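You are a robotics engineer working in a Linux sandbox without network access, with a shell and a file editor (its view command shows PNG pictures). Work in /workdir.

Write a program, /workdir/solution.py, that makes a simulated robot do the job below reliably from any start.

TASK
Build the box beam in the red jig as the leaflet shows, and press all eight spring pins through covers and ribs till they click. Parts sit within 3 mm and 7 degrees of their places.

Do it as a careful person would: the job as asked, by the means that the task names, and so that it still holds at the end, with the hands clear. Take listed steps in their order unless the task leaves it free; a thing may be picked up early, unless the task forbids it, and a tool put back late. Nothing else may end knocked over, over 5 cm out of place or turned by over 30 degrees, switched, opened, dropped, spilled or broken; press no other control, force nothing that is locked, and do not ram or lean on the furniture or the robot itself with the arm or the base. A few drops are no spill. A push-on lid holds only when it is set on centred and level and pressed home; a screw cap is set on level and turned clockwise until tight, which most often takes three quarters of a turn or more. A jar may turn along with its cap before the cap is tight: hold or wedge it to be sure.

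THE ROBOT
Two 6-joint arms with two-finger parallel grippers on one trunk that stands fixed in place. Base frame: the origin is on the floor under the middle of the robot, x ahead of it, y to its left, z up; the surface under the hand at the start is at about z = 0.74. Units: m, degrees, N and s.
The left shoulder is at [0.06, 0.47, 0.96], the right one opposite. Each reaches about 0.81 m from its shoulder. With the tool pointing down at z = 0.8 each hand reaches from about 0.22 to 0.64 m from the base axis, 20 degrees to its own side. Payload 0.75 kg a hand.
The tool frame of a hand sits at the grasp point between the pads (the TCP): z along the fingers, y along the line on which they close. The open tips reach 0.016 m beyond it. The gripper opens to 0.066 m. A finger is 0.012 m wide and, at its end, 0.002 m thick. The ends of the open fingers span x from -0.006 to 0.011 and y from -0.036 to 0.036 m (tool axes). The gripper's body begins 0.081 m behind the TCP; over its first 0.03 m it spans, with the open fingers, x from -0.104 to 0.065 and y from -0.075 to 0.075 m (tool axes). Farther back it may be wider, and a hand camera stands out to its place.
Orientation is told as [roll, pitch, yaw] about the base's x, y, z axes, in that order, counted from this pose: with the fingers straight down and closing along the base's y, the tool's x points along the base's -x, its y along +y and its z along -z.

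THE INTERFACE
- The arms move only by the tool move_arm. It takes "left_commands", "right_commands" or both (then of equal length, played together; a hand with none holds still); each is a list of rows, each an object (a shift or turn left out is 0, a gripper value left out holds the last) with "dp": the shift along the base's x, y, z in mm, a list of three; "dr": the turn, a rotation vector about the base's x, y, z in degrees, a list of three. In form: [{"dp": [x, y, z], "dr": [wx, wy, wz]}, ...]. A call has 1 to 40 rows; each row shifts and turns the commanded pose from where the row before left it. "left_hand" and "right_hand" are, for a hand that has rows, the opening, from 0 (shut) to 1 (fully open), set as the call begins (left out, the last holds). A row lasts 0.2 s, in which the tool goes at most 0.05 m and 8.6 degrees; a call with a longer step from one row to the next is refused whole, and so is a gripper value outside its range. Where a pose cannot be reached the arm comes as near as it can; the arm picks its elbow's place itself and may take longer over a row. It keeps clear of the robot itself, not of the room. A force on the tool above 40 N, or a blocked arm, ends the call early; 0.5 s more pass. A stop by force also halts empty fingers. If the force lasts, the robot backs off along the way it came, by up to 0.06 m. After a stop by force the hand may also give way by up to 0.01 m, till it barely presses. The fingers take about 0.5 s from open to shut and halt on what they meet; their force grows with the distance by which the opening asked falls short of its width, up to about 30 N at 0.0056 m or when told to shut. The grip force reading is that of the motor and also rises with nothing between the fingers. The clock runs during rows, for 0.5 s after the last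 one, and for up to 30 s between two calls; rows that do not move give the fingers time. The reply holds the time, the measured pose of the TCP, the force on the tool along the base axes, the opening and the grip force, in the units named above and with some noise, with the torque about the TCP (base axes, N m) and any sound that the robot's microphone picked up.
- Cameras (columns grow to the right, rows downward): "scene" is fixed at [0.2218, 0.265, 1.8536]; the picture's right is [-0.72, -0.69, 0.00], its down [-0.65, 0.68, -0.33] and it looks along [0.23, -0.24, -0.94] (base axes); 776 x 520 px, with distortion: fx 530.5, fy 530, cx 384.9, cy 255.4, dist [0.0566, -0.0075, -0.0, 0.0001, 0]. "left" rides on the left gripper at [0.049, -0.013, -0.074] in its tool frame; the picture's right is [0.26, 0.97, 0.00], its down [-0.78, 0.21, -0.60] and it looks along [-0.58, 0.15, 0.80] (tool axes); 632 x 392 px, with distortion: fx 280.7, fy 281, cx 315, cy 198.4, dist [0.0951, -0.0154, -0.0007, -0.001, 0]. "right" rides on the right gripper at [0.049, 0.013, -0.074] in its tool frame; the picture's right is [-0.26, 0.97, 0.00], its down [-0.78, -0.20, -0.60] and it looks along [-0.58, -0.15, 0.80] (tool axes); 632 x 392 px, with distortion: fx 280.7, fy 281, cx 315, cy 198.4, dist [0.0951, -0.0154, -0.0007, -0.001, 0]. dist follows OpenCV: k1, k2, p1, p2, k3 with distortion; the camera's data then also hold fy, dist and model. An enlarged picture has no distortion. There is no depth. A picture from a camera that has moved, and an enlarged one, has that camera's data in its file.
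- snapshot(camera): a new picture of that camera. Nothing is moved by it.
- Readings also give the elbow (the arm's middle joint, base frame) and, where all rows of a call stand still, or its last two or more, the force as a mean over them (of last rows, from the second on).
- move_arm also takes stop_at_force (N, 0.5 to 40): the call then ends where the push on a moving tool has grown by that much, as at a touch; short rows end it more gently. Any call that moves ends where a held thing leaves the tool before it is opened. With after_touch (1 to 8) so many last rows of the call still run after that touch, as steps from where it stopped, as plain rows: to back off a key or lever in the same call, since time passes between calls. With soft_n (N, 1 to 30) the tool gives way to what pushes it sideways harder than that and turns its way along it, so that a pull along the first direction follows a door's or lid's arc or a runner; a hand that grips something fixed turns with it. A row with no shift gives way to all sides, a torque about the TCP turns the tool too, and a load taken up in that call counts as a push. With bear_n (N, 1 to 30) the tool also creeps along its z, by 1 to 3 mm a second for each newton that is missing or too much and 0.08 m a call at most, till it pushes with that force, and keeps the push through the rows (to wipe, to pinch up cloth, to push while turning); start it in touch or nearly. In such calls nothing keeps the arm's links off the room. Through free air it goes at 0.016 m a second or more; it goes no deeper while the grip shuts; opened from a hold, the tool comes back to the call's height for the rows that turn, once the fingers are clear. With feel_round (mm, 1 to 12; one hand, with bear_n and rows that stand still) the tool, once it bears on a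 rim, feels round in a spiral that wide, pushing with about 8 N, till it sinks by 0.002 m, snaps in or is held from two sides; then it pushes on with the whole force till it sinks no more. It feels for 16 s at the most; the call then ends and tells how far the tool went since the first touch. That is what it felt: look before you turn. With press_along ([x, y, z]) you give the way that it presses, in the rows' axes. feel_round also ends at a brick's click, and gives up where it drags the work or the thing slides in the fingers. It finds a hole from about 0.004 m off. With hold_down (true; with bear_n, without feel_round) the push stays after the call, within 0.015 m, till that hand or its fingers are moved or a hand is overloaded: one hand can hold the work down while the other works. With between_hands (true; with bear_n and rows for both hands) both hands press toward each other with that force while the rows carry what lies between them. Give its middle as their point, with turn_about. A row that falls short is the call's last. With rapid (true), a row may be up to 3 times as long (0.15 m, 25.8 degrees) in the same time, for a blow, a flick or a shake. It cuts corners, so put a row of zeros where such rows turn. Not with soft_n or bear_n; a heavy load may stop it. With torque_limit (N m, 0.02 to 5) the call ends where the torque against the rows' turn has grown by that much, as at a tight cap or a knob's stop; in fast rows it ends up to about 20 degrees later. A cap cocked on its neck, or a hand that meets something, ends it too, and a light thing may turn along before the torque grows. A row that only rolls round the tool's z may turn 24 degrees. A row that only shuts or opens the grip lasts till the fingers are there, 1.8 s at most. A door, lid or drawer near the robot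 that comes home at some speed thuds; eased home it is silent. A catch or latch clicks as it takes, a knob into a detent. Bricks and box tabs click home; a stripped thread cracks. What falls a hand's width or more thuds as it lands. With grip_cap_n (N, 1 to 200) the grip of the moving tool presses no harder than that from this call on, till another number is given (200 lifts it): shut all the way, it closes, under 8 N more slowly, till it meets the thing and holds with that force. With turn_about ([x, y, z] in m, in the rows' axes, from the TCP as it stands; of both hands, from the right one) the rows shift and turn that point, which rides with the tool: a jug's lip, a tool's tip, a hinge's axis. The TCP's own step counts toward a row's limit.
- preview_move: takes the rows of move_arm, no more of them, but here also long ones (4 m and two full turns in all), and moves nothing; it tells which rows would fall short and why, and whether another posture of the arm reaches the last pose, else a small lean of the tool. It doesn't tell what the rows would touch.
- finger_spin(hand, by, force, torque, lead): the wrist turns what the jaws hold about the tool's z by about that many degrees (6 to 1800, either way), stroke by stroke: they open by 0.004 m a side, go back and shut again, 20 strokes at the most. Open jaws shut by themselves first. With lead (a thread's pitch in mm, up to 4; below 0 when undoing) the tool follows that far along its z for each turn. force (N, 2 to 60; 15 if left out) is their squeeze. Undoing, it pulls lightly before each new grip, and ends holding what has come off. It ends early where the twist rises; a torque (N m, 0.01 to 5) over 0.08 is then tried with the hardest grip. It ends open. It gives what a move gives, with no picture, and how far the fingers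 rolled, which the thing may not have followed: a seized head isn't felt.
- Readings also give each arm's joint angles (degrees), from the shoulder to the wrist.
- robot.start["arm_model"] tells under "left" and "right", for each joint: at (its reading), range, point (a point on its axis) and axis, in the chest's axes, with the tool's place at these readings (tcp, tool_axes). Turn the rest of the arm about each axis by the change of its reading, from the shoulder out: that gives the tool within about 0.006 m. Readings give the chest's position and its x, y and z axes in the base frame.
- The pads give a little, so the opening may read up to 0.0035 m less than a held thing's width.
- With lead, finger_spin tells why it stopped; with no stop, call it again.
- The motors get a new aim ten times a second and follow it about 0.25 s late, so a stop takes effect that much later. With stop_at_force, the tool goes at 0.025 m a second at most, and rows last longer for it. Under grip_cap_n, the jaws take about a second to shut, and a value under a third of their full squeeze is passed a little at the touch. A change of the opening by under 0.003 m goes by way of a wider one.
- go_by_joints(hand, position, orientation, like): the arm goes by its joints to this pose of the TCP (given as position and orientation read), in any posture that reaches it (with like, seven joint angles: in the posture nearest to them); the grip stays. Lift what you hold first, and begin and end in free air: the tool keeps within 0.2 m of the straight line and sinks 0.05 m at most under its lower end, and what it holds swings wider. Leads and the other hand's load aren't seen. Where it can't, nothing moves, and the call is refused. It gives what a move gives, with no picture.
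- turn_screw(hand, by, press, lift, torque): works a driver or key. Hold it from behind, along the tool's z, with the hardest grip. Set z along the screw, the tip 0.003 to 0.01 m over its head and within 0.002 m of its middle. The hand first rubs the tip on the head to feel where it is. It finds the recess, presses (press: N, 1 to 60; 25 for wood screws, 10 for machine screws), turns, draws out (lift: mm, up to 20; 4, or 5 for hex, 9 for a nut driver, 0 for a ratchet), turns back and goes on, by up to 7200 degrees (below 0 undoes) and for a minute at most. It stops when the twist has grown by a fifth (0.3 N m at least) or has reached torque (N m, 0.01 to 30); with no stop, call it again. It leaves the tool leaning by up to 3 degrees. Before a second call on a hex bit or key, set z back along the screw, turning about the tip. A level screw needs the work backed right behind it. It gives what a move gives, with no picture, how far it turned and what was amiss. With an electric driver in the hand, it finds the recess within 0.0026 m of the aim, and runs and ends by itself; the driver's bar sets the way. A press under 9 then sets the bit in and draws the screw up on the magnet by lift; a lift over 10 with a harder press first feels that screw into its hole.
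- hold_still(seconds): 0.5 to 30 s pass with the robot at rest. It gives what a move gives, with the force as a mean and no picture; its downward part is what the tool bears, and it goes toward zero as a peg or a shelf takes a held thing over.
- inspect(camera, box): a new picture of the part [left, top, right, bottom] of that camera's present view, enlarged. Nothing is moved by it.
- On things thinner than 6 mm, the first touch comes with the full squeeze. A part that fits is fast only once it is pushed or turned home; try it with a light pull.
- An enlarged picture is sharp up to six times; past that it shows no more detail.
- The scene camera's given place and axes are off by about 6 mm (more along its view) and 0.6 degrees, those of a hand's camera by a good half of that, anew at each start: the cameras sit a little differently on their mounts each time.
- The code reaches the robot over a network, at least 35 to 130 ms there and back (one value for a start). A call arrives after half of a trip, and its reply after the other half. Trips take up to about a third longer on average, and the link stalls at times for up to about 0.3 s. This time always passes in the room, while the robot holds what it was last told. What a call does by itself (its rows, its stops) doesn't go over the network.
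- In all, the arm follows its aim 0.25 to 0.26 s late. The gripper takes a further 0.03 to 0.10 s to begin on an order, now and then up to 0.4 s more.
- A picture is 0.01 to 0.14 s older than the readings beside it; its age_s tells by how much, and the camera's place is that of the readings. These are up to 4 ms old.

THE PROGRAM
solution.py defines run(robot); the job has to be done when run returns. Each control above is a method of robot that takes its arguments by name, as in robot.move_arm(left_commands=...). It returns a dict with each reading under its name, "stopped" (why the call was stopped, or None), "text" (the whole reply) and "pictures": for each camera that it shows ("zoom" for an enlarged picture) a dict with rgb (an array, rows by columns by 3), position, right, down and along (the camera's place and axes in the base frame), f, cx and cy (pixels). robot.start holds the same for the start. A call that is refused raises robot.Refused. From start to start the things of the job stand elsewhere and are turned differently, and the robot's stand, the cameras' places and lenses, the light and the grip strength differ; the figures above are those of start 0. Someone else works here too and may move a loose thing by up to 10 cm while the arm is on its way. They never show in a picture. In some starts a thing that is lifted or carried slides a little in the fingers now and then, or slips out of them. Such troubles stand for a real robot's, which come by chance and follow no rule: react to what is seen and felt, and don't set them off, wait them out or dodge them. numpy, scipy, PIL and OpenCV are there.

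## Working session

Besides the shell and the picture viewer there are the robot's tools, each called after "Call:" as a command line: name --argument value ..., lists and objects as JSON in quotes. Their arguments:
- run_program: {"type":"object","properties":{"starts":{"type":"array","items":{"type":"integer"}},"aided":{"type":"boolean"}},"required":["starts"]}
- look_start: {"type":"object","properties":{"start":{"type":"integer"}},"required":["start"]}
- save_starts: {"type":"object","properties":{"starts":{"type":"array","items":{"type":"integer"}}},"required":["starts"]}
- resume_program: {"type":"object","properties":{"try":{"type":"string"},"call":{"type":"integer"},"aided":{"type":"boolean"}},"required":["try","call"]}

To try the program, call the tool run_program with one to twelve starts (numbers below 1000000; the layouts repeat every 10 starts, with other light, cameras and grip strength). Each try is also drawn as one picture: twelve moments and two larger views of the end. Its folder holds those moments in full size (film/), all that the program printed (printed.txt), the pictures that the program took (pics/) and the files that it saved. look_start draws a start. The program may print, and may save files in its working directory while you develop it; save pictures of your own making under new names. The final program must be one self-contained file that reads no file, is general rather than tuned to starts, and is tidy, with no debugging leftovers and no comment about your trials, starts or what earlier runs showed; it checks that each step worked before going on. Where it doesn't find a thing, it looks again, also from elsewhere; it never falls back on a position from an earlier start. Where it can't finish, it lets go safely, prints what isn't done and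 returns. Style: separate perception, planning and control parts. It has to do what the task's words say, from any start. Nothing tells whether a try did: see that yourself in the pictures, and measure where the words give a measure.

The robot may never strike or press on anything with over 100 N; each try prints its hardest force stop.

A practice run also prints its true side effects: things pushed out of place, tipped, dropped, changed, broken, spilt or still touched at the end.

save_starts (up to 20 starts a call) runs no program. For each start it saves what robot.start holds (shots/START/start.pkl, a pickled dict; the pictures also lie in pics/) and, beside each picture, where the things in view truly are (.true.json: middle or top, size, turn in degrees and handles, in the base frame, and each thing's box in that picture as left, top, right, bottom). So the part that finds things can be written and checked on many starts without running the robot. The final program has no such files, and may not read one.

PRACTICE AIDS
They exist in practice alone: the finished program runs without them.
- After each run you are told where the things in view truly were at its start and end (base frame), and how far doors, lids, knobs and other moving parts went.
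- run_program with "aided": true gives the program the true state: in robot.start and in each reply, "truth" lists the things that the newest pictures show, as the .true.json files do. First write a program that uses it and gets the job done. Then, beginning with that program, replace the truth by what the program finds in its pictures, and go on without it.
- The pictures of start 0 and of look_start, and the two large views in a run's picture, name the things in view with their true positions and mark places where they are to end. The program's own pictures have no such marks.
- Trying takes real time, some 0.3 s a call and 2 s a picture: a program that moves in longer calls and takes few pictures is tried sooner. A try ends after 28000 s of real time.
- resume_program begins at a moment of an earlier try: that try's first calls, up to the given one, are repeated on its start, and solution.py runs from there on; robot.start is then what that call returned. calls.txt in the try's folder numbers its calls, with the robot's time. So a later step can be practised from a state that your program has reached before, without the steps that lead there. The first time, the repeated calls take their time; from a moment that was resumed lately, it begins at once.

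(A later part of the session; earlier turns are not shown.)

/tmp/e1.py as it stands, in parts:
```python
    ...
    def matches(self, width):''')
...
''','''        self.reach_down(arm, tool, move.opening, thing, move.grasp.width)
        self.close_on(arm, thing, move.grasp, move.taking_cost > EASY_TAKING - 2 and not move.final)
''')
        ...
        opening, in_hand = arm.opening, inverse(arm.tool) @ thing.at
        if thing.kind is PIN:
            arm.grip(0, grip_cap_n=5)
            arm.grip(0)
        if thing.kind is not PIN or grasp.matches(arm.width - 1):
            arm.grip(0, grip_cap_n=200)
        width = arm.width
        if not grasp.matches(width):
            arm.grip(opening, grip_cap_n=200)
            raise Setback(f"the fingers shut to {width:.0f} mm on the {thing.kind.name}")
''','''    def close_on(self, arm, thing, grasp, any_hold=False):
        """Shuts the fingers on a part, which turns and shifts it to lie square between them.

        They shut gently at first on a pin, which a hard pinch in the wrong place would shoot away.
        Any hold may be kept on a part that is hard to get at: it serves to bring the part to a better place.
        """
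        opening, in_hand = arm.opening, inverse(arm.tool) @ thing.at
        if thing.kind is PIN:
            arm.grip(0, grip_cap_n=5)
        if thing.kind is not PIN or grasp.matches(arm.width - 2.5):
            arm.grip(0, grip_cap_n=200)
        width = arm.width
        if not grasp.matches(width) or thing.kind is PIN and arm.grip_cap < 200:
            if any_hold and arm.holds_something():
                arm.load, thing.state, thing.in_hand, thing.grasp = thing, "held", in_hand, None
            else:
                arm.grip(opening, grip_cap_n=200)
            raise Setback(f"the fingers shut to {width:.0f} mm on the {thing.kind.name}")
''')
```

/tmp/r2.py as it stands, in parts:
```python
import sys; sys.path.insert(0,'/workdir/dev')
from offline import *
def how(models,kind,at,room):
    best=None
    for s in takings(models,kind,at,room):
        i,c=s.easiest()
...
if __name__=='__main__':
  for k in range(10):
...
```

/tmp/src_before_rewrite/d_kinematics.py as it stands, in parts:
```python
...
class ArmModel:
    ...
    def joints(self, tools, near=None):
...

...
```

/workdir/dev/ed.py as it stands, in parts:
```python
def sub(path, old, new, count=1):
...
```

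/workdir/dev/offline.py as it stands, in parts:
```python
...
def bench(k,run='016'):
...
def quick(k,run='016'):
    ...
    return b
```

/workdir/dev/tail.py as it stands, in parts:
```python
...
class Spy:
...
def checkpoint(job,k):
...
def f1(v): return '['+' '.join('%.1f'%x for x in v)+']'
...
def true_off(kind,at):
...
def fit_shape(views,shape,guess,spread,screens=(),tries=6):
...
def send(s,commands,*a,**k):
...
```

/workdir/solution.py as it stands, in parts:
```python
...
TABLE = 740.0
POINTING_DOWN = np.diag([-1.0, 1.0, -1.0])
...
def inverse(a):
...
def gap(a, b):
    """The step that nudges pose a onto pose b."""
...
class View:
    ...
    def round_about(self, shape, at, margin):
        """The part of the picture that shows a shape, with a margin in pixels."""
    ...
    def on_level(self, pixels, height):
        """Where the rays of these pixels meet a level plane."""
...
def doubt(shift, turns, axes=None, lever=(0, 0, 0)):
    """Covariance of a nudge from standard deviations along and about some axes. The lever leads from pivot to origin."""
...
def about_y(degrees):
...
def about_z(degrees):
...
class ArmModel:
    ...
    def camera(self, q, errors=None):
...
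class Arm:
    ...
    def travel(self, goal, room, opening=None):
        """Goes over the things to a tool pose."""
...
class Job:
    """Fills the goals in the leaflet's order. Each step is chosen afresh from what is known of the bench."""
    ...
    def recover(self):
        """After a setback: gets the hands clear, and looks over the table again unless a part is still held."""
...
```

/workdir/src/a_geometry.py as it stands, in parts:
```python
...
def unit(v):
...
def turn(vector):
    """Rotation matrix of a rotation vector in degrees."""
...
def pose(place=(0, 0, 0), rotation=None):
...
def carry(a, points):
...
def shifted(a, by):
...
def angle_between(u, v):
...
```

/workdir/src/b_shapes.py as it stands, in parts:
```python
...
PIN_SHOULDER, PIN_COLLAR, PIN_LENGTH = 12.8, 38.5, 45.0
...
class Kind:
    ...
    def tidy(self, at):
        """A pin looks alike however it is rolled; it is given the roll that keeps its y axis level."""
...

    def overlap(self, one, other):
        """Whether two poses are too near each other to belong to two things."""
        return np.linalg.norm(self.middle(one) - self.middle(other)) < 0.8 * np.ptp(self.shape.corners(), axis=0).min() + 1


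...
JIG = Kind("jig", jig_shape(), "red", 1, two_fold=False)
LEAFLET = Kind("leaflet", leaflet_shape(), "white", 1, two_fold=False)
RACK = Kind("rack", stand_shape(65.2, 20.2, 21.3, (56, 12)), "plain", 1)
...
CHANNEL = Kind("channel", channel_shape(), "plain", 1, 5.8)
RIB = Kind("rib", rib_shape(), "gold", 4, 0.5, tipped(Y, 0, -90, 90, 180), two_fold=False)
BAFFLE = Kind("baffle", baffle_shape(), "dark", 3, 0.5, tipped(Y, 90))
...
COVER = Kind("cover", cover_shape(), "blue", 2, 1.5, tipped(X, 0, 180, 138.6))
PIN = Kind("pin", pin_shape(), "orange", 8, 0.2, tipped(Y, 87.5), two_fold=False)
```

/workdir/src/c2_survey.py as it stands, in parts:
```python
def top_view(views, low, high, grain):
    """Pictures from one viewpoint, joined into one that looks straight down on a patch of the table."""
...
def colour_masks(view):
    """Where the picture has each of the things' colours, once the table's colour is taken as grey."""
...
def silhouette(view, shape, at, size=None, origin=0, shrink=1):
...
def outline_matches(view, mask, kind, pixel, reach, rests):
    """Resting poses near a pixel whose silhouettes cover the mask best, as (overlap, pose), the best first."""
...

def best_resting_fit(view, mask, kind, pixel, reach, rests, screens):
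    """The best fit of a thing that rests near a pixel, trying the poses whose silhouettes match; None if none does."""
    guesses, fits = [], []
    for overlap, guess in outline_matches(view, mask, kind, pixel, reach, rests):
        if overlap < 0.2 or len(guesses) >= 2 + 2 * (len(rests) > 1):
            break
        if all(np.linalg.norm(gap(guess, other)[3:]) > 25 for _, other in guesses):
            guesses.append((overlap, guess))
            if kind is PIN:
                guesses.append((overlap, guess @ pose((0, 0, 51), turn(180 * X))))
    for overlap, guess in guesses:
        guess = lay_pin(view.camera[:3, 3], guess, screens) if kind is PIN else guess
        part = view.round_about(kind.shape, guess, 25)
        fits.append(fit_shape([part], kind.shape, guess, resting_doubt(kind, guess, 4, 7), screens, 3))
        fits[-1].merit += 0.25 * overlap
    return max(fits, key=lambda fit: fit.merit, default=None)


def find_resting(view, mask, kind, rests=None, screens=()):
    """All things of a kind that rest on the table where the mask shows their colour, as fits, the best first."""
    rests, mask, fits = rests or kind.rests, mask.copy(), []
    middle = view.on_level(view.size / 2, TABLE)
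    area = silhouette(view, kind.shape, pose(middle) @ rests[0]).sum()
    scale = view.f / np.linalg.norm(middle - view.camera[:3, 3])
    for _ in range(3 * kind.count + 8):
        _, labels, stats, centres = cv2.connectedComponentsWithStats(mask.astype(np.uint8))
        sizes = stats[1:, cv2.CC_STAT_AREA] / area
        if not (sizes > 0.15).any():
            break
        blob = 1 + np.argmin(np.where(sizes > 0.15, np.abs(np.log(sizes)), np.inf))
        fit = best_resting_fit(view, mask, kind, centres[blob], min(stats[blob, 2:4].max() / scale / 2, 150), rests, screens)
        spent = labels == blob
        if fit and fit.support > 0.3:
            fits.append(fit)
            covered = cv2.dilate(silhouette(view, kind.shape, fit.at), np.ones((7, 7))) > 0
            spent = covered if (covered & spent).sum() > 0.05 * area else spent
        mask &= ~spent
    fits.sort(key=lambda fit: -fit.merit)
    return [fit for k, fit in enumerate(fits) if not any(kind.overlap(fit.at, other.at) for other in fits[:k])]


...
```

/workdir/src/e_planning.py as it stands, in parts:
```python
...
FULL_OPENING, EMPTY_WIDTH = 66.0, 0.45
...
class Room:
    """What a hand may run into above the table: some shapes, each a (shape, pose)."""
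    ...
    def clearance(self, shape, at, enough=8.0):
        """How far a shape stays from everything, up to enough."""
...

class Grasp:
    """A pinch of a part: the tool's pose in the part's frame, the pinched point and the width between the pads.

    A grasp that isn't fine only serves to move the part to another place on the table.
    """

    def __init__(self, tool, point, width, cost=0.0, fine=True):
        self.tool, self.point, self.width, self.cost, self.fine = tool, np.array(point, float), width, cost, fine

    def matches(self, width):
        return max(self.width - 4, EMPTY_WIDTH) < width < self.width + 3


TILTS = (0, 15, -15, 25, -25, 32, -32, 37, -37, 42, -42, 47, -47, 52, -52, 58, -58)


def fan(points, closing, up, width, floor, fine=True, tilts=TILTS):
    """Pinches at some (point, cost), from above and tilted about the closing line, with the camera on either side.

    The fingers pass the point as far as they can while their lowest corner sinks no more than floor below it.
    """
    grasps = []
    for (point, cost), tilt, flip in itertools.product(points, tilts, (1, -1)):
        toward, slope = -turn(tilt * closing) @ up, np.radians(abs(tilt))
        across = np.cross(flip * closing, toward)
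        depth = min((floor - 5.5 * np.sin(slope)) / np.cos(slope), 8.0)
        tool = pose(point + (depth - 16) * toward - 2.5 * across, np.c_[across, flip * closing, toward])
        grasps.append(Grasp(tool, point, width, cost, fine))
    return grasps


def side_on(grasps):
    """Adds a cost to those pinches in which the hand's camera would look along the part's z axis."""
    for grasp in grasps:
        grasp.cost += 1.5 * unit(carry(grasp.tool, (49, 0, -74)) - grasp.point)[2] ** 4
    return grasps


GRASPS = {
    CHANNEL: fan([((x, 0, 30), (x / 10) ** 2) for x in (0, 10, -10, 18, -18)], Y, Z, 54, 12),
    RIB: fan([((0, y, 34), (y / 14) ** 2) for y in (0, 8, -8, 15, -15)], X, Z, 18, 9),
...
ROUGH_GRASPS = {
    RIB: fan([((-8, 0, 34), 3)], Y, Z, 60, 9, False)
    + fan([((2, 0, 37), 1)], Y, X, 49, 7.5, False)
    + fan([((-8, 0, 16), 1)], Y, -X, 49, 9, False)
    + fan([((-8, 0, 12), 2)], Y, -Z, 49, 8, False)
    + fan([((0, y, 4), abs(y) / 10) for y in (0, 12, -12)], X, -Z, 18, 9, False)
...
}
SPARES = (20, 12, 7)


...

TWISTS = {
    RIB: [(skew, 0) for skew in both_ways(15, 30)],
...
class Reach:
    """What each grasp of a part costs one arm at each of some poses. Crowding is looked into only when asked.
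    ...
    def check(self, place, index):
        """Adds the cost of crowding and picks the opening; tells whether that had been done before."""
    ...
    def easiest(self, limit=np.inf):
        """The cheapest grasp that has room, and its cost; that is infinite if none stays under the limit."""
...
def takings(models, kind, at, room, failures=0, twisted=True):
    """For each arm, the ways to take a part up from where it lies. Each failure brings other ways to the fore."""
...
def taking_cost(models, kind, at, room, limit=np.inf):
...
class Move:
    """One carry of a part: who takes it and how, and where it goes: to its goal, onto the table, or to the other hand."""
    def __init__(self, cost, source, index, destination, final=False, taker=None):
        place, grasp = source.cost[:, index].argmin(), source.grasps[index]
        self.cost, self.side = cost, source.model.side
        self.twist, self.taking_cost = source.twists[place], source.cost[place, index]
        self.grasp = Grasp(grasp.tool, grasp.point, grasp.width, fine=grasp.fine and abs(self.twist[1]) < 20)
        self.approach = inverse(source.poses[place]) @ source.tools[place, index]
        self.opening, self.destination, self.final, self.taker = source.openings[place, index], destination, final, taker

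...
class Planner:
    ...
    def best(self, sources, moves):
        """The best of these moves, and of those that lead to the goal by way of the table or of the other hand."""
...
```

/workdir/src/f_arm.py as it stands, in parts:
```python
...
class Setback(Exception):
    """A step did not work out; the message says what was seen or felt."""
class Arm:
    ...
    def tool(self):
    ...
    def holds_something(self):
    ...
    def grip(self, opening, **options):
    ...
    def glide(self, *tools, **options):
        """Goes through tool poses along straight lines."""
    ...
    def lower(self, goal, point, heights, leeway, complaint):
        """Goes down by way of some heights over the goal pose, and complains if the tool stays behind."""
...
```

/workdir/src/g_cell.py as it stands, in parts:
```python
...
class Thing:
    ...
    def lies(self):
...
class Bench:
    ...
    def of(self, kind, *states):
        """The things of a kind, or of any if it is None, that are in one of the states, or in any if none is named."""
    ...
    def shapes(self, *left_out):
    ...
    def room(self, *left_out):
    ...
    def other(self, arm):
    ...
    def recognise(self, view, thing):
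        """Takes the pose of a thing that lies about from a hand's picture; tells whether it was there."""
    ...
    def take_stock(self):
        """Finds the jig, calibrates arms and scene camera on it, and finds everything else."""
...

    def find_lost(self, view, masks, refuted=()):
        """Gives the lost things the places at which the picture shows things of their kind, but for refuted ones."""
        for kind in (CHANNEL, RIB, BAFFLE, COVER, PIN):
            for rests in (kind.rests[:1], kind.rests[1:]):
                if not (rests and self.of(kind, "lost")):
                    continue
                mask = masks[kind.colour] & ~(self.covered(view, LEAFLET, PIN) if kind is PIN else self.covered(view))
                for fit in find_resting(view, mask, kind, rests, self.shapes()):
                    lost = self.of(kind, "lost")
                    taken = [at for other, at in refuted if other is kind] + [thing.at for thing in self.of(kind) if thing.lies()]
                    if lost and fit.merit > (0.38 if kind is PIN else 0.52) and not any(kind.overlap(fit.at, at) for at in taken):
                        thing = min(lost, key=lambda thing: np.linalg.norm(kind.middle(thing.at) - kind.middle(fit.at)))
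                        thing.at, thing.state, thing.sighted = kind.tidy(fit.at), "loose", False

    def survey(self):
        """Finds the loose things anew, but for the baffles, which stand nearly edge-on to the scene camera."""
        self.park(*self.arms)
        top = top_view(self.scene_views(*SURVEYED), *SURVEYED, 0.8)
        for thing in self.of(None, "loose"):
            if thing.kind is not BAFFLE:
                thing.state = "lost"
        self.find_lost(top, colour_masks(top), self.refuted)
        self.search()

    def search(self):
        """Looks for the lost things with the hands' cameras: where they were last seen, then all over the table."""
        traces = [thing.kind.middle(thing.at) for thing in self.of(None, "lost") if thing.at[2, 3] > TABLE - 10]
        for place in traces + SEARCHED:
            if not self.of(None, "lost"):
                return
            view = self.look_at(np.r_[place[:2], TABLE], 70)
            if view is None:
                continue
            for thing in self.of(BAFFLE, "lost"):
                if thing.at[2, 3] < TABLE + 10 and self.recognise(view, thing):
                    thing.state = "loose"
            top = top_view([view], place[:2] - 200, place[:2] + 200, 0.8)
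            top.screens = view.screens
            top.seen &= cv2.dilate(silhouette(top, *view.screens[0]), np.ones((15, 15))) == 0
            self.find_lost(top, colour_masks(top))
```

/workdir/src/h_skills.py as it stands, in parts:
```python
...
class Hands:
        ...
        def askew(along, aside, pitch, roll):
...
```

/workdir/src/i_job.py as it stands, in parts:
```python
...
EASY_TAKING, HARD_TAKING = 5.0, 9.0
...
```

```bash
cd /workdir; python3 - <<'EOF'
s=open('/tmp/e1.py').read()
s=s.replace("move.taking_cost > EASY_TAKING - 2 and not move.final","move.twist.any() or not move.grasp.fine")
a=s.index("        if thing.kind is PIN:\n            arm.grip(0, grip_cap_n=5)\n        if thing.kind is not PIN or grasp.matches(arm.width - 2.5)")
s=s[:a]+'''        if thing.kind is PIN:
            arm.grip(0, 5)
        sound = thing.kind is not PIN or 0.9 * grasp.width < arm.width < grasp.width + 3
        if sound:
            arm.grip(0)
        width = arm.width
        if not (sound and grasp.matches(width)):
            if any_hold and arm.holds_something():
                arm.hold(thing, in_hand, Grasp(grasp.tool, grasp.point, width, fine=False))
            else:
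                arm.grip(opening)
            raise Setback(f"the fingers shut to {width:.0f} mm on the {thing.kind.name}")
\'\'\')
sub(H,\'\'\'        thing.in_hand = pose(pinched * [1, 0, 1], square) @ shifted(in_hand, -pinched)
        arm.load, thing.state, thing.grasp = thing, "held", grasp
\'\'\',\'\'\'        arm.hold(thing, pose(pinched * [1, 0, 1], square) @ shifted(in_hand, -pinched), grasp)
\'\'\')
sub('src/f_arm.py',\'\'\'    def grip(self, opening, **options):
        self.send([self.command], opening, **options)
\'\'\',\'\'\'    def grip(self, opening, force=200):
        self.send([self.command], opening, grip_cap_n=force)

    def hold(self, thing, in_hand, grasp):
        self.load, thing.state, thing.in_hand, thing.grasp, thing.sighted = thing, "held", in_hand, grasp, False
\'\'\')
sub(H,\'\'\'        arm.glide(shifted(askew(0, -2, 0, 6), 13 * Z), free=False)\'\'\',\'\'\'        arm.glide(shifted(askew(0, -3, 0, 6), 13 * Z), free=False)\'\'\')
sub(H,\'\'\'arm.lower(askew(0, -2, 0, 6), foot, (10, 6), 2,\'\'\',\'\'\'arm.lower(askew(0, -3.5, 0, 6), foot, (10, 6), 2,\'\'\')
sub('dev/tail.py',"lambda s,r,o,**k:'   [%d] grip","lambda s,r,o,*a:'   [%d] grip")
'''
open('/tmp/e1.py','w').write(s)
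EOF
python3 /tmp/e1.py && cat > /tmp/g1.py <<'EOF'
import sys; sys.path.insert(0,'/workdir/dev')
import time; t0=time.time()
from offline import *
print(time.time()-t0)
for kind in (RIB,PIN):
    for g in ROUGH_GRASPS[kind]:
        if g.width in (2,45): print(kind.name,g.point,'toward',g.tool[:3,2],'x',g.tool[:3,0], 'tip',carry(g.tool,(2.5,0,16)))
EOF
python3 /tmp/g1.py | awk 'NR<=16 || /^pin/' | head -60; python3 /tmp/g1.py | grep -c '^rib'; python3 /tmp/r2.py | grep '^[79]'
```

```text
0.630335807800293
rib [ -8. -20.  11.] toward [ 0.    0.67 -0.74] x [-0.    0.74  0.67] tip [ -8.   -16.11   6.68]
rib [ -8. -20.  11.] toward [ 0.    0.73 -0.68] x [-0.    0.68  0.73] tip [ -8.   -15.73   7.02]
rib [ -8. -20.  11.] toward [ 0.    0.73 -0.68] x [ 0.   -0.68 -0.73] tip [ -8.   -15.73   7.02]
rib [ -8. -20.  11.] toward [ 0.    0.79 -0.62] x [-0.    0.62  0.79] tip [ -8.   -15.31   7.33]
rib [ -8. -20.  11.] toward [ 0.    0.79 -0.62] x [ 0.   -0.62 -0.79] tip [ -8.   -15.31   7.33]
rib [ -8. -20.  11.] toward [ 0.    0.85 -0.53] x [-0.    0.53  0.85] tip [ -8.   -14.66   7.66]
rib [ -8. -20.  11.] toward [ 0.    0.85 -0.53] x [ 0.   -0.53 -0.85] tip [ -8.   -14.66   7.66]
rib [-8. 20. 11.] toward [ 0.   -0.67 -0.74] x [ 0.   -0.74  0.67] tip [-8.   16.11  6.68]
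rib [-8. 20. 11.] toward [ 0.   -0.73 -0.68] x [ 0.    0.68 -0.73] tip [-8.   15.73  7.02]
rib [-8. 20. 11.] toward [ 0.   -0.73 -0.68] x [ 0.   -0.68  0.73] tip [-8.   15.73  7.02]
rib [-8. 20. 11.] toward [ 0.   -0.79 -0.62] x [ 0.    0.62 -0.79] tip [-8.   15.31  7.33]
rib [-8. 20. 11.] toward [ 0.   -0.79 -0.62] x [ 0.   -0.62  0.79] tip [-8.   15.31  7.33]
rib [-8. 20. 11.] toward [ 0.   -0.85 -0.53] x [ 0.    0.53 -0.85] tip [-8.   14.66  7.66]
rib [-8. 20. 11.] toward [ 0.   -0.85 -0.53] x [ 0.   -0.53  0.85] tip [-8.   14.66  7.66]
rib [3.  0.  0.8] toward [-1.  0.  0.] x [ 0. -1.  0.] tip [-5.   0.   0.8]
pin [ 0.   1.5 22.5] toward [0.97 0.26 0.  ] x [-0.26  0.97  0.  ] tip [ 3.98  2.57 22.5 ]
pin [ 0.   1.5 22.5] toward [0.97 0.26 0.  ] x [ 0.26 -0.97  0.  ] tip [ 3.98  2.57 22.5 ]
pin [ 0.   1.5 22.5] toward [0.91 0.42 0.  ] x [-0.42  0.91  0.  ] tip [ 3.08  2.93 22.5 ]
pin [ 0.   1.5 22.5] toward [0.91 0.42 0.  ] x [ 0.42 -0.91  0.  ] tip [ 3.08  2.93 22.5 ]
pin [ 0.   1.5 22.5] toward [0.85 0.53 0.  ] x [-0.53  0.85  0.  ] tip [ 2.49  3.05 22.5 ]
pin [ 0.   1.5 22.5] toward [0.85 0.53 0.  ] x [ 0.53 -0.85  0.  ] tip [ 2.49  3.05 22.5 ]
pin [ 0.   1.5 22.5] toward [0.8 0.6 0. ] x [-0.6  0.8  0. ] tip [ 2.09  3.07 22.5 ]
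pin [ 0.   1.5 22.5] toward [0.8 0.6 0. ] x [ 0.6 -0.8  0. ] tip [ 2.09  3.07 22.5 ]
pin [ 0.   1.5 22.5] toward [0.74 0.67 0.  ] x [-0.67  0.74  0.  ] tip [ 1.72  3.05 22.5 ]
pin [ 0.   1.5 22.5] toward [0.74 0.67 0.  ] x [ 0.67 -0.74  0.  ] tip [ 1.72  3.05 22.5 ]
pin [ 0.   1.5 22.5] toward [0.68 0.73 0.  ] x [-0.73  0.68  0.  ] tip [ 1.38  2.98 22.5 ]
pin [ 0.   1.5 22.5] toward [0.68 0.73 0.  ] x [ 0.73 -0.68  0.  ] tip [ 1.38  2.98 22.5 ]
pin [ 0.   1.5 22.5] toward [0.62 0.79 0.  ] x [-0.79  0.62  0.  ] tip [ 1.07  2.86 22.5 ]
pin [ 0.   1.5 22.5] toward [0.62 0.79 0.  ] x [ 0.79 -0.62  0.  ] tip [ 1.07  2.86 22.5 ]
pin [ 0.   1.5 22.5] toward [0.53 0.85 0.  ] x [-0.85  0.53  0.  ] tip [ 0.74  2.68 22.5 ]
pin [ 0.   1.5 22.5] toward [0.53 0.85 0.  ] x [ 0.85 -0.53  0.  ] tip [ 0.74  2.68 22.5 ]
pin [ 0.  -1.5 22.5] toward [ 0.97 -0.26  0.  ] x [ 0.26  0.97 -0.  ] tip [ 3.98 -2.57 22.5 ]
pin [ 0.  -1.5 22.5] toward [ 0.97 -0.26  0.  ] x [-0.26 -0.97  0.  ] tip [ 3.98 -2.57 22.5 ]
pin [ 0.  -1.5 22.5] toward [ 0.91 -0.42  0.  ] x [ 0.42  0.91 -0.  ] tip [ 3.08 -2.93 22.5 ]
pin [ 0.  -1.5 22.5] toward [ 0.91 -0.42  0.  ] x [-0.42 -0.91  0.  ] tip [ 3.08 -2.93 22.5 ]
pin [ 0.  -1.5 22.5] toward [ 0.85 -0.53  0.  ] x [ 0.53  0.85 -0.  ] tip [ 2.49 -3.05 22.5 ]
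pin [ 0.  -1.5 22.5] toward [ 0.85 -0.53  0.  ] x [-0.53 -0.85  0.  ] tip [ 2.49 -3.05 22.5 ]
pin [ 0.  -1.5 22.5] toward [ 0.8 -0.6  0. ] x [ 0.6  0.8 -0. ] tip [ 2.09 -3.07 22.5 ]
pin [ 0.  -1.5 22.5] toward [ 0.8 -0.6  0. ] x [-0.6 -0.8  0. ] tip [ 2.09 -3.07 22.5 ]
pin [ 0.  -1.5 22.5] toward [ 0.74 -0.67  0.  ] x [ 0.67  0.74 -0.  ] tip [ 1.72 -3.05 22.5 ]
pin [ 0.  -1.5 22.5] toward [ 0.74 -0.67  0.  ] x [-0.67 -0.74  0.  ] tip [ 1.72 -3.05 22.5 ]
pin [ 0.  -1.5 22.5] toward [ 0.68 -0.73  0.  ] x [ 0.73  0.68 -0.  ] tip [ 1.38 -2.98 22.5 ]
pin [ 0.  -1.5 22.5] toward [ 0.68 -0.73  0.  ] x [-0.73 -0.68  0.  ] tip [ 1.38 -2.98 22.5 ]
pin [ 0.  -1.5 22.5] toward [ 0.62 -0.79  0.  ] x [ 0.79  0.62 -0.  ] tip [ 1.07 -2.86 22.5 ]
pin [ 0.  -1.5 22.5] toward [ 0.62 -0.79  0.  ] x [-0.79 -0.62  0.  ] tip [ 1.07 -2.86 22.5 ]
pin [ 0.  -1.5 22.5] toward [ 0.53 -0.85  0.  ] x [ 0.85  0.53 -0.  ] tip [ 0.74 -2.68 22.5 ]
pin [ 0.  -1.5 22.5] toward [ 0.53 -0.85  0.  ] x [-0.85 -0.53  0.  ] tip [ 0.74 -2.68 22.5 ]
218
7 pin [ 789. -427.  746.] | later 9.8 r t50 tw[48  0] o38 | now 9.8 r t50 tw[48  0] o38 0.1s
9 rib [709. 130. 759.] | later none | now none 0.0s
9 pin [646. -64. 746.] | later none | now 5.0 r t37 tw[  0 -14] o32 0.5s
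9 pin [493. -46. 747.] | later 6.8 r t36 tw[ 0 36] o32 | now none 5.2s
```

```bash
cd /workdir; cat > /tmp/g2.py <<'EOF'
import sys; sys.path.insert(0,'/workdir/dev')
from offline import *
for k,kind,near,side in ((9,RIB,(709,130),0),(7,PIN,(789,-427),1)):
    b=quick(k); th=min(b.of(kind),key=lambda t:np.linalg.norm(t.at[:2,3]-near)); m=b.arms[side].model
    print('errors',m.errors[:9])
    s=takings([m],kind,th.at,b.room(th))[0]
    for i,g in enumerate(s.grasps):
        if g.width in (2,45):
            for p in range(len(s.twists)):
                q=m.joints(s.tools[p,i])
                if s.twists[p,1]==0 and (g.width==2 or p==0) and q[2]-m.linkage.crook>10 and s.tools[p,i,2,0]>0:
                    c0=s.cost[p,i]; s.check(p,i) if np.isfinite(c0) else 0
                    print(kind.name,g.point,tilt:='%.0f'%angle_between(g.tool[:3,2],-th.at[2,:3]),s.twists[p],'cost %.1f %.1f'%(c0,s.cost[p,i]),'q',q.round(1),'bend %.0f'%(q[2]-m.linkage.crook))
EOF
python3 /tmp/g2.py
```

```text
errors [ 1.54  0.32 -0.47 -3.76  0.08 -1.68  0.88 -0.51 -0.14]
rib [ -8. -20.  11.] 42 [30  0] cost inf inf q [ 20.1  72.3  35.   30.1  36.  142. ] bend 24
rib [ -8. -20.  11.] 42 [42  0] cost 8.6 inf q [ 22.9  69.2  41.5  15.4  28.1 164.9] bend 30
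rib [ -8. -20.  11.] 42 [52  0] cost 12.0 inf q [  25.4   68.9   42.    -2.5   27.3 -170. ] bend 31
rib [ -8. -20.  11.] 47 [30  0] cost inf inf q [ 19.6  69.6  43.2  42.1  28.1 129.9] bend 32
rib [ -8. -20.  11.] 47 [42  0] cost inf inf q [ 22.7  66.9  48.8  23.3  18.6 156.9] bend 38
rib [ -8. -20.  11.] 47 [52  0] cost inf inf q [  25.5   66.7   49.3   -6.9   17.3 -165.6] bend 38
rib [ -8. -20.  11.] 52 [15  0] cost inf inf q [ 15.5  77.4  29.8  55.8  42.6 108.5] bend 19
rib [ -8. -20.  11.] 52 [30  0] cost inf inf q [ 19.1  68.4  48.7  59.2  22.9 112.8] bend 37
rib [ -8. -20.  11.] 52 [42  0] cost inf inf q [ 22.6  65.9  54.1  42.9  10.7 137.3] bend 43
rib [ -8. -20.  11.] 52 [52  0] cost inf inf q [  25.5   65.7   54.6  -19.8    8.5 -152.6] bend 43
rib [ -8. -20.  11.] 58 [15  0] cost inf inf q [14.7 76.4 35.7 69.8 39.7 94.8] bend 25
rib [ -8. -20.  11.] 58 [30  0] cost inf inf q [18.6 68.3 53.1 85.2 20.9 86.9] bend 42
rib [ -8. -20.  11.] 58 [42  0] cost inf inf q [ 22.4  65.8  58.4 107.3   7.7  73. ] bend 47
rib [ -8. -20.  11.] 58 [52  0] cost inf inf q [  25.6   65.6   58.9 -118.4    4.3  -54.1] bend 48
errors [ 0.93  0.26 -0.27 -2.14 -1.62 -4.34  1.24  0.41 -0.24]
pin [ 0.   1.5 22.5] 42 [0 0] cost inf inf q [ -2.8  77.7  24.2  29.7  44.5 137. ] bend 13
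pin [ 0.   1.5 22.5] 47 [0 0] cost inf inf q [ -3.6  73.6  35.4  41.6  36.  124.9] bend 24
pin [ 0.   1.5 22.5] 52 [0 0] cost inf inf q [ -4.3  72.   41.6  56.2  31.3 110.2] bend 30
pin [ 0.   1.5 22.5] 58 [0 0] cost inf inf q [-5.1 71.6 46.4 76.  29.4 90.5] bend 35
```

```bash
cd /workdir; python3 - <<'EOF'
import sys; sys.path.insert(0,'/workdir/dev')
p='/workdir/src/e_planning.py'; s=open(p).read()
a=s.index('class Grasp:'); b=s.index('SPARES = (20')
s=s[:a]+'''class Grasp:
    """A pinch of a part: the tool's pose in the part's frame, the pinched point and the width between the pads.

    A grasp that isn't fine only serves to move the part to another place on the table.
    The fingers may come up to the twist off square, and turn the part as they shut.
    """

    def __init__(self, tool, point, width, cost=0.0, fine=True, twist=0):
        self.tool, self.point, self.width = tool, np.array(point, float), width
        self.cost, self.fine, self.twist = cost, fine, twist

    def matches(self, width):
        return max(self.width - 4, EMPTY_WIDTH) < width < self.width + 3


def both_ways(*values):
    return [0] + [sign * value for value in values for sign in (1, -1)]


TILTS = both_ways(15, 25, 32, 37, 42, 47, 52, 58)


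def fan(points, closing, up, width, floor, tilts=TILTS, **traits):
    """Pinches at some (point, cost), from above and tilted about the closing line, with the camera on either side.

    The fingers pass the point as far as they can while their lowest corner sinks no more than floor below it.
    """
    grasps = []
    for (point, cost), tilt, flip in itertools.product(points, tilts, (1, -1)):
        toward, slope = -turn(tilt * closing) @ up, np.radians(abs(tilt))
        across = np.cross(flip * closing, toward)
        depth = min((floor - 5.5 * np.sin(slope)) / np.cos(slope), 8.0)
        tool = pose(point + (depth - 16) * toward - 2.5 * across, np.c_[across, flip * closing, toward])
        grasps.append(Grasp(tool, point, width, cost, **traits))
    return grasps


rough = functools.partial(fan, fine=False)


def side_on(grasps):
    """Adds a cost to those pinches in which the hand's camera would look along the part's z axis."""
    for grasp in grasps:
        grasp.cost += 1.5 * unit(carry(grasp.tool, (49, 0, -74)) - grasp.point)[2] ** 4
    return grasps


GRASPS = {
    CHANNEL: fan([((x, 0, 30), (x / 10) ** 2) for x in both_ways(10, 18)], Y, Z, 54, 12),
    RIB: fan([((0, y, 34), (y / 14) ** 2) for y in both_ways(8, 15)], X, Z, 18, 9, twist=15),
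    BAFFLE: fan([((0, y, z), (y / 25) ** 2 + (z < 55) * 0.2) for y in both_ways(10, 19) for z in (57, 46)], X, Z, 2, 8),
    COVER: fan([((x, 0, 11), (x / 28) ** 2) for x in both_ways(15, 30, 45)], Y, Z, 15, 7, twist=46),
    PIN: side_on(fan([((0, 0, 29), 0), ((0, 0, 32), 0.5), ((0, 0, 23), 0.3)], Y, -X, 12, 5.4, twist=58)),
}
ROUGH_GRASPS = {
    RIB: rough([((0, y, 38.5), 1) for y in both_ways(6)], X, Z, 18, 9, TILTS[5:], twist=42)
    + rough([((3, y, z), 0.5) for y in both_ways(15) for z in (0.8, 37)], Z, X, 2, 8, twist=52)
    + rough([((-8, 0, 34), 3)], Y, Z, 60, 9)
    + rough([((2, 0, 37), 1)], Y, X, 49, 7.5)
    + rough([((-8, 0, 16), 1)], Y, -X, 49, 9)
    + rough([((-8, 0, 12), 2)], Y, -Z, 49, 8)
    + rough([((0, y, 4), abs(y) / 10) for y in both_ways(12)], X, -Z, 18, 9, twist=15)
    + [grasp for up in (X, -X) for grasp in rough([((0, y, 19), 1) for y in both_ways(12)], Z, up, 38, 7.5, twist=15)],
    BAFFLE: [grasp for up in (X, -X) for grasp in rough([((0, 0, 18), 1)], Y, up, 49, 1.5, TILTS[:5])]
    + rough([((0, y, 8), 1) for y in both_ways(12)], X, -Z, 2, 8)
    + [grasp for side in (1, -1) for grasp in rough([((0, 20 * side, z), 1) for z in (15, 35, 55)], X, side * Y, 2, 8)],
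    COVER: rough([((x, 0, 1), 1 + (x / 28) ** 2) for x in both_ways(15, 30)], Y, -Z, 49, 8, twist=12),
    PIN: rough([((0, 0, 38), 2)], Y, -X, 14, 5.4, twist=36) + rough([((0, 0, 16), 2)], Y, -X, 12, 5.4, twist=36)
    + [grasp for side in (1, -1)
       for grasp in rough([((0, 1.5 * side, PIN_LENGTH / 2), 1.5)], Z, -X, PIN_LENGTH, 5.4, side * np.array(TILTS[1::2]))],
}
'''+s[b:]
a=s.index('SPARES = (20'); b=s.index('TWISTS = {')
s=s[:a]+'SPARES = (20, 12, 7)\n'+s[b:]
s=s.replace("> [grasp.most_twist() for grasp in grasps]]","> [grasp.twist for grasp in grasps]]")
s=s.replace("Grasp(grasp.tool, grasp.point, grasp.width, fine=grasp.fine and abs(self.twist[1]) < 20)","Grasp(grasp.tool, grasp.point, grasp.width, 0, grasp.fine and abs(self.twist[1]) < 20, grasp.twist)")
open(p,'w').write(s)
EOF
grep -n "fan(" src/*.py | grep -v "^src/e_planning.py:1[0-9][0-9]"; python3 /tmp/r2.py; python3 /tmp/r3.py 0 1 2 4 6 7 8 9
```

```text
src/e_planning.py:201:    CHANNEL: fan([((x, 0, 30), (x / 10) ** 2) for x in both_ways(10, 18)], Y, Z, 54, 12),
src/e_planning.py:202:    RIB: fan([((0, y, 34), (y / 14) ** 2) for y in both_ways(8, 15)], X, Z, 18, 9, twist=15),
src/e_planning.py:203:    BAFFLE: fan([((0, y, z), (y / 25) ** 2 + (z < 55) * 0.2) for y in both_ways(10, 19) for z in (57, 46)], X, Z, 2, 8),
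src/e_planning.py:204:    COVER: fan([((x, 0, 11), (x / 28) ** 2) for x in both_ways(15, 30, 45)], Y, Z, 15, 7, twist=46),
src/e_planning.py:205:    PIN: side_on(fan([((0, 0, 29), 0), ((0, 0, 32), 0.5), ((0, 0, 23), 0.3)], Y, -X, 12, 5.4, twist=58)),
src/e_planning.py:411:    for grasp in fan([(collar, 0)], Y, Z, 7, 0)[2:]:
0 pin [ 639. -222.  746.] | later none | now none 1.9s
0 pin [636.  48. 747.] | later none | now 13.1 l t37 tw[-12  36] o30 0.3s
1 cover [627. -81. 749.] | later 5.6 r t42 tw[-36   0] o66.0 | now 4.5 r t42 tw[-36   0] o53 0.1s
1 pin [ 526. -186.  746.] | later 12.5 r t36 tw[ 12 -36] o32 | now 12.5 r t36 tw[ 12 -36] o32 5.1s
2 pin [ 583. -354.  746.] | later none | now none 4.1s
2 pin [603. -71. 747.] | later none | now 1.8 r t32 tw[0 0] o65.0 0.9s
5 pin [629.  81. 746.] | later 9.4 l t28 tw[-24  26] o30 | now 2.1 l t37 tw[0 0] o65.0 0.4s
5 pin [630. -65. 747.] | later 5.3 r t43 tw[  0 -26] o32 | now 3.9 r t42 tw[0 0] o65.0 0.1s
5 pin [ 675. -134.  747.] | later 4.2 r t45 tw[-24   0] o30 | now 4.2 r t45 tw[-24   0] o30 0.1s
6 pin [623.  50. 746.] | later none | now 10.3 l t44 tw[  0 -36] o24 0.7s
7 pin [ 789. -427.  746.] | later 9.9 r t55 tw[48  0] o38 | now 9.9 r t55 tw[48  0] o38 0.1s
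8 pin [643. -52. 747.] | later none | now 7.9 r t46 tw[ 24 -14] o30 0.5s
8 pin [ 645. -298.  746.] | later 5.5 r t22 tw[0 0] o19 | now 5.5 r t22 tw[0 0] o19 1.1s
9 rib [709. 130. 759.] | later 5.6 l t52 tw[30  0] o44 | now 5.6 l t52 tw[30  0] o44 0.0s
9 pin [646. -64. 746.] | later none | now 5.0 r t37 tw[  0 -14] o32 0.4s
9 pin [493. -46. 747.] | later 6.8 r t36 tw[ 0 36] o32 | now none 5.2s
0 [ 639. -222.  746.] none | push c1.9 right t22 h1 way [ -7. -15.] move [  1. -14.] turn -1 2.8s -> 1.5 r t32 tw[0 0] o65.0
0 [636.  48. 747.] 13.1 l t37 tw[-12  36] o30 | push c5.0 left t43 h6 way [ 11. -12.] move [ 7. -5.] turn 23 2.9s -> 4.4 l t47 tw[0 0] o57.0
1 [ 526. -186.  746.] 12.5 r t36 tw[ 12 -36] o32 | push c2.7 right t12 h1 way [-14.  -9.] move [-14.   3.] turn -14 7.6s -> 2.7 r t29 tw[0 0] o19
2 [ 583. -354.  746.] none | push c4.1 right t0 h1 way [-11. -12.] move [  1. -15.] turn 11 7.7s -> 4.1 r t15 tw[0 0] o52.0
6 [623.  50. 746.] 10.3 l t44 tw[  0 -36] o24 | push c4.4 left t43 h6 way [20. 34.] move [10. 32.] turn 19 2.0s -> 3.1 l t47 tw[0 0] o65.0
7 [ 789. -427.  746.] 9.9 r t55 tw[48  0] o38 | push c4.7 right t55 h4 way [-23. -12.] move [-9. -4.] turn 49 2.5s -> 3.3 r t45 tw[0 0] o32
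8 [643. -52. 747.] 7.9 r t46 tw[ 24 -14] o30 | push c3.3 right t49 h6 way [ -3. -39.] move [  4. -29.] turn 52 1.8s -> 1.6 r t34 tw[0 0] o32
8 [ 645. -298.  746.] 5.5 r t22 tw[0 0] o19 | push c1.6 right t22 h6 way [15. 36.] move [13. 26.] turn -59 1.0s -> 0.7 r t35 tw[0 0] o24
9 [493. -46. 747.] 6.8 r t36 tw[ 0 36] o32 | push c2.7 left t37 h1 way [ 7. 14.] move [-6. 13.] turn 13 5.5s -> 2.3 r t52 tw[0 0] o65.0
```

```bash
cd /workdir; python3 - <<'EOF'
import sys; sys.path.insert(0,'/workdir/dev')
from ed import sub
G='src/g_cell.py'
sub('src/e_planning.py',"Z, up, 38, 7.5, twist=15)]","Z, up, 38, 7.5)]")
sub('src/b_shapes.py','''    def overlap(self, one, other):''','''    def resemble(self, one, other):
        """Whether two poses on the table could be taken for each other from afar."""
        return np.linalg.norm(self.middle(one) - self.middle(other)) < 9 and abs(np.sin(np.radians(gap(one, other)[5]))) < 0.2

    def overlap(self, one, other):''')
sub('src/c2_survey.py','''def find_resting(view, mask, kind, rests=None, screens=()):
    """All things of a kind that rest on the table where the mask shows their colour, as fits, the best first."""''',
'''def leaning_fit(view, kind, guess, screens):
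    """The fit of a thing that is seen about as in this pose, but may lean on others or lie on top of them."""
    sight, room = unit(view.camera[:3, 3] - kind.middle(guess)), Room(screens)
    rise = next((rise for rise in range(0, 70, 3) if room.clearance(kind.shape, shifted(guess, rise * sight), 1) > -1), 0)
    guess = shifted(guess, 0.7 * rise * sight)
    spread = doubt(4, 14, lever=guess[:3, 3] - kind.middle(guess)) + np.outer(*[np.r_[sight, 0, 0, 0] * (4 + 0.3 * rise)] * 2)
    return fit_shape([view.round_about(kind.shape, guess, 60)], kind.shape, guess, spread, screens)


def find_resting(view, mask, kind, rests=None, screens=()):
    """All things of a kind that rest on the table where the mask shows their colour, as fits, the best first."""''')
sub(G,'''    def find_lost(self, view, masks, refuted=()):
        """Gives the lost things the places at which the picture shows things of their kind, but for refuted ones."""''',
'''    def find_lost(self, view, masks, refuted=()):
        """Gives the lost things the places at which the picture shows things of their kind, but for refuted ones.

        A thing keeps the pose that a hand's camera has found if the picture agrees with it.
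        """''')
sub(G,'''                        thing.at, thing.state, thing.sighted = kind.tidy(fit.at), "loose", False
''','''                        thing.state, thing.sighted = "loose", thing.sighted and kind.resemble(thing.at, fit.at)
                        thing.at = thing.at if thing.sighted else kind.tidy(fit.at)
''')
sub(G,'''            for thing in self.of(BAFFLE, "lost"):
                if thing.at[2, 3] < TABLE + 10 and self.recognise(view, thing):
                    thing.state = "loose"
            top = top_view([view], place[:2] - 200, place[:2] + 200, 0.8)
            top.screens = view.screens
            top.seen &= cv2.dilate(silhouette(top, *view.screens[0]), np.ones((15, 15))) == 0
            self.find_lost(top, colour_masks(top))
''','''            top = top_view([view], place[:2] - 200, place[:2] + 200, 0.8)
            top.screens = view.screens
            top.seen &= cv2.dilate(silhouette(top, *view.screens[0]), np.ones((15, 15))) == 0
            masks = colour_masks(top)
            self.find_lost(top, masks)
            for thing in self.of(None, "lost"):
                if thing.kind is not PIN:
                    self.find_leaning(view, top, masks, thing)
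''')
sub(G,'''    def survey(self):''','''    def find_leaning(self, view, top, masks, thing):
        """Tries poses other than its rests for a lost thing: near its last one, and wherever its colour is left over."""
        kind, screens = thing.kind, self.shapes()
        guesses = [thing.at] + colour_guesses(top, masks[kind.colour] & ~self.covered(top, kind, LEAFLET, RACK), kind)
        fit = max((leaning_fit(view, kind, guess, screens) for guess in guesses), key=lambda fit: fit.merit)
        if fit.merit > 0.48 and fit.points > 60 and not any(kind.overlap(fit.at, other.at) for other in self.of(kind) if other.lies()):
            thing.at, thing.state, thing.sighted = fit.at, "perched", True

    def survey(self):''')
sub('src/c2_survey.py','''def best_resting_fit(view, mask, kind, pixel, reach, rests, screens):
    """The best fit of a thing that rests near a pixel, trying the poses whose silhouettes match; None if none does."""
    guesses, fits = [], []
    for overlap, guess in outline_matches(view, mask, kind, pixel, reach, rests):
        if overlap < 0.2 or len(guesses) >= 2 + 2 * (len(rests) > 1):
            break
        if all(np.linalg.norm(gap(guess, other)[3:]) > 25 for _, other in guesses):
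            guesses.append((overlap, guess))
            if kind is PIN:
                guesses.append((overlap, guess @ pose((0, 0, 51), turn(180 * X))))
    for overlap, guess in guesses:
''','''def resting_guesses(view, mask, kind, pixel, reach, rests, most):
    """Some distinct ones of the resting poses whose silhouettes match, as (overlap, pose)."""
    guesses = []
    for overlap, guess in outline_matches(view, mask, kind, pixel, reach, rests):
        if overlap < 0.2 or len(guesses) >= most:
            break
        if all(np.linalg.norm(gap(guess, other)[3:]) > 25 for _, other in guesses):
            guesses.append((overlap, guess))
            if kind is PIN:
                guesses.append((overlap, guess @ pose((0, 0, 51), turn(180 * X))))
    return guesses


def likeliest_blob(view, mask, kind, rests):
    """The patch of the mask whose size is most like the thing's: its pixels, middle and radius (mm); None if all are small."""
    middle = view.on_level(view.size / 2, TABLE)
    area = silhouette(view, kind.shape, pose(middle) @ rests[0]).sum()
    _, labels, stats, centres = cv2.connectedComponentsWithStats(mask.astype(np.uint8))
    sizes = stats[1:, cv2.CC_STAT_AREA] / area
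    if not (sizes > 0.15).any():
        return None
    blob = 1 + np.argmin(np.where(sizes > 0.15, np.abs(np.log(sizes)), np.inf))
    return labels == blob, centres[blob], min(stats[blob, 2:4].max() * np.linalg.norm(middle - view.camera[:3, 3]) / view.f / 2, 150)


def colour_guesses(view, mask, kind):
    blob = likeliest_blob(view, mask, kind, kind.rests)
    return [guess for _, guess in resting_guesses(view, mask, kind, *blob[1:], kind.rests, 8)] if blob else []


def best_resting_fit(view, mask, kind, pixel, reach, rests, screens):
    """The best fit of a thing that rests near a pixel, trying the poses whose silhouettes match; None if none does."""
    fits = []
    for overlap, guess in resting_guesses(view, mask, kind, pixel, reach, rests, 2 + 2 * (len(rests) > 1)):
''')
sub('src/c2_survey.py','''    middle = view.on_level(view.size / 2, TABLE)
    area = silhouette(view, kind.shape, pose(middle) @ rests[0]).sum()
    scale = view.f / np.linalg.norm(middle - view.camera[:3, 3])
    for _ in range(3 * kind.count + 8):
        _, labels, stats, centres = cv2.connectedComponentsWithStats(mask.astype(np.uint8))
        sizes = stats[1:, cv2.CC_STAT_AREA] / area
        if not (sizes > 0.15).any():
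            break
        blob = 1 + np.argmin(np.where(sizes > 0.15, np.abs(np.log(sizes)), np.inf))
        fit = best_resting_fit(view, mask, kind, centres[blob], min(stats[blob, 2:4].max() / scale / 2, 150), rests, screens)
        spent = labels == blob
        if fit and fit.support > 0.3:
            fits.append(fit)
            covered = cv2.dilate(silhouette(view, kind.shape, fit.at), np.ones((7, 7))) > 0
            spent = covered if (covered & spent).sum() > 0.05 * area else spent
''','''    for _ in range(3 * kind.count + 8):
        blob = likeliest_blob(view, mask, kind, rests)
        if blob is None:
            break
        spent, fit = blob[0], best_resting_fit(view, mask, kind, *blob[1:], rests, screens)
        if fit and fit.support > 0.3:
            fits.append(fit)
            covered = cv2.dilate(silhouette(view, kind.shape, fit.at), np.ones((7, 7))) > 0
            spent = covered if (covered & spent).sum() > 0.04 * covered.sum() else spent
''')
EOF
cat > dev/t4.py <<'EOF'
KEEP[0]=True
def attempt(job,f,*a):
    try: return f(*a)
    except Setback:
        try: job.recover()
        except Setback: pass
def settle(job,th,done,n=7):
    for _ in range(n):
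        arm=next((a for a in job.bench.arms if a.load),None)
        if done(): return print('SETTLED',th.kind.name)
        if arm: attempt(job,job.deliver,arm)
        elif th.state=='lost': attempt(job,job.bench.survey)
        else: attempt(job,job.take,[th])
    print('UNSETTLED' if not done() else 'SETTLED',th.kind.name)
def drop(job,th,place,yaw,rot,h):
    b=job.bench; J=b.of(JIG)[0].at; p=carry(J,place); m=job.models[int(p[1]<0)]
    s=takings([m],th.kind,th.at,b.room(th))[0]; i,c=s.easiest()
    if not np.isfinite(c): return print('no drop')
    attempt(job,job.hands.pick_up,th,Move(c,s,i,None))
    arm=next((a for a in b.arms if a.load),None)
    if not arm: return
    away=p-arm.linkage.shoulder
    tool=pose(np.r_[p[:2],740+h],about_z(np.degrees(np.arctan2(away[1],away[0])))@about_y(-rot)@POINTING_DOWN@about_z(yaw))
    tool=shifted(tool,(p-th.kind.middle(tool@th.in_hand))*[1,1,0])
    arm.travel(tool,b.room()); arm.grip(50); th.at=arm.tool@th.in_hand; th.state='lost'; arm.load=None
    print('DROPPED',th.kind.name,th.kind.middle(th.at)); attempt(job,b.survey); print('   now',th.state,th.kind.middle(th.at),th.at[2,:3],true_off(th.kind,th.at))
def forced(job,th,pick,twist=(0,0)):
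    b=job.bench; best=None; gs=[g for g in GRASPS[th.kind]+ROUGH_GRASPS[th.kind] if pick(g)]
    for m in job.models:
        s=Reach(m,th.kind,gs,[th.at],b.room(th),SPARES,twists=[twist,(-twist[0],-twist[1])]); i,c=s.easiest()
        if np.isfinite(c) and (best is None or c<best.cost): best=Move(c,s,i,None)
    if best is None: return print('no forced grasp')
    attempt(job,job.hands.pick_up,th,best)
    arm=next((a for a in b.arms if a.load),None)
    if arm: print('HELD',f1(gap(inverse(th.grasp.tool),th.in_hand))); settle(job,th,lambda:th.state=='loose',3)
def steep(g,up): return angle_between(g.tool[:3,2],-up)>40
def run(robot):
    SPY[0]=spy=Spy(robot); t0=time.time()
    try:
        job=Job(spy); b=job.bench; b.take_stock(); print(' '.join('%s%s%s'%(t.kind.name[:3],t.kind.middle(t.at).round().astype(int),'LOST' if t.state=='lost' else '') for t in b.things)); checkpoint(job,0)
        QUIET[0]=False; k=int(os.getcwd().split('start')[-1])%10
        easy=lambda th: th.state=='loose' and taking_cost(job.models,th.kind,th.at,b.room(th),1.2)<1.2
        things=b.of(PIN,'loose')+b.of(RIB,'loose'); good=[p for p in things if easy(p)]
        for th in [th for th in things if th not in good and th.at[0,3]>570 and taking_cost(job.models,th.kind,th.at,b.room(th),1.5)>1.5]:
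            print('### hard',th.kind.name); settle(job,th,lambda:th.state=='loose' and th.at[0,3]<520)
        checkpoint(job,0)
        pins=[p for p in good if p.kind is PIN]
        print('### end on'); forced(job,pins[0],lambda g:g.width==45 and steep(g,-X))
        print('### skew'); forced(job,pins[1],lambda g:g.width==12 and g.fine and steep(g,-X),(48,0))
        ribs=sorted([p for p in good if p.kind is RIB],key=lambda t:t.at[0,3])
        print('### high rib'); forced(job,ribs[0],lambda g:g.twist==42 and steep(g,Z),((30,0),(42,0))[k%2])
        checkpoint(job,0); J=b.of(JIG)[0].at; far=np.sign(J[0,1])
        th=ribs[1]; print('### rib drop')
        drop(job,th,(60,far*55,0),(0,90,40,-60)[k%4],30,65); checkpoint(job,0); settle(job,th,lambda:th.state=='loose' and th.at[2,2]>0.99)
        print('RESULT calls',spy.n,'real %.0f'%(time.time()-t0))
    except Exception: traceback.print_exc(file=sys.stdout)
    finally: print('\n'*3000)
EOF
cat > /tmp/s1.py <<'EOF'
import sys; sys.path.insert(0,'/workdir/dev')
from offline import *
for k in range(10):
    t0=time.time(); b,top,o=bench(k); print(k,[(t.kind.name) for t in b.things if t.state=='lost'],'%.1f'%(time.time()-t0), b.of(JIG)[0].at[:2,:2].round(2).tolist())
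EOF
python3 /tmp/s1.py; python3 dev/build.py dev/tail.py dev/t4.py; python3 -c "import ast;ast.parse(open('/workdir/solution.py').read())"
```

```text
0 [] 4.3 [[-0.01, -1.0], [1.0, -0.01]]
1 [] 3.5 [[-0.0, -1.0], [1.0, -0.0]]
2 [] 5.0 [[-0.0, -1.0], [1.0, -0.0]]
3 ['pin'] 3.7 [[-0.0, -1.0], [1.0, -0.0]]
4 [] 4.4 [[0.01, -1.0], [1.0, 0.01]]
5 [] 5.2 [[0.01, -1.0], [1.0, 0.01]]
6 [] 4.9 [[0.01, -1.0], [1.0, 0.01]]
7 [] 3.8 [[-0.01, -1.0], [1.0, -0.01]]
8 [] 4.1 [[-0.0, -1.0], [1.0, -0.0]]
9 [] 5.8 [[0.01, -1.0], [1.0, 0.01]]
2800 lines
```

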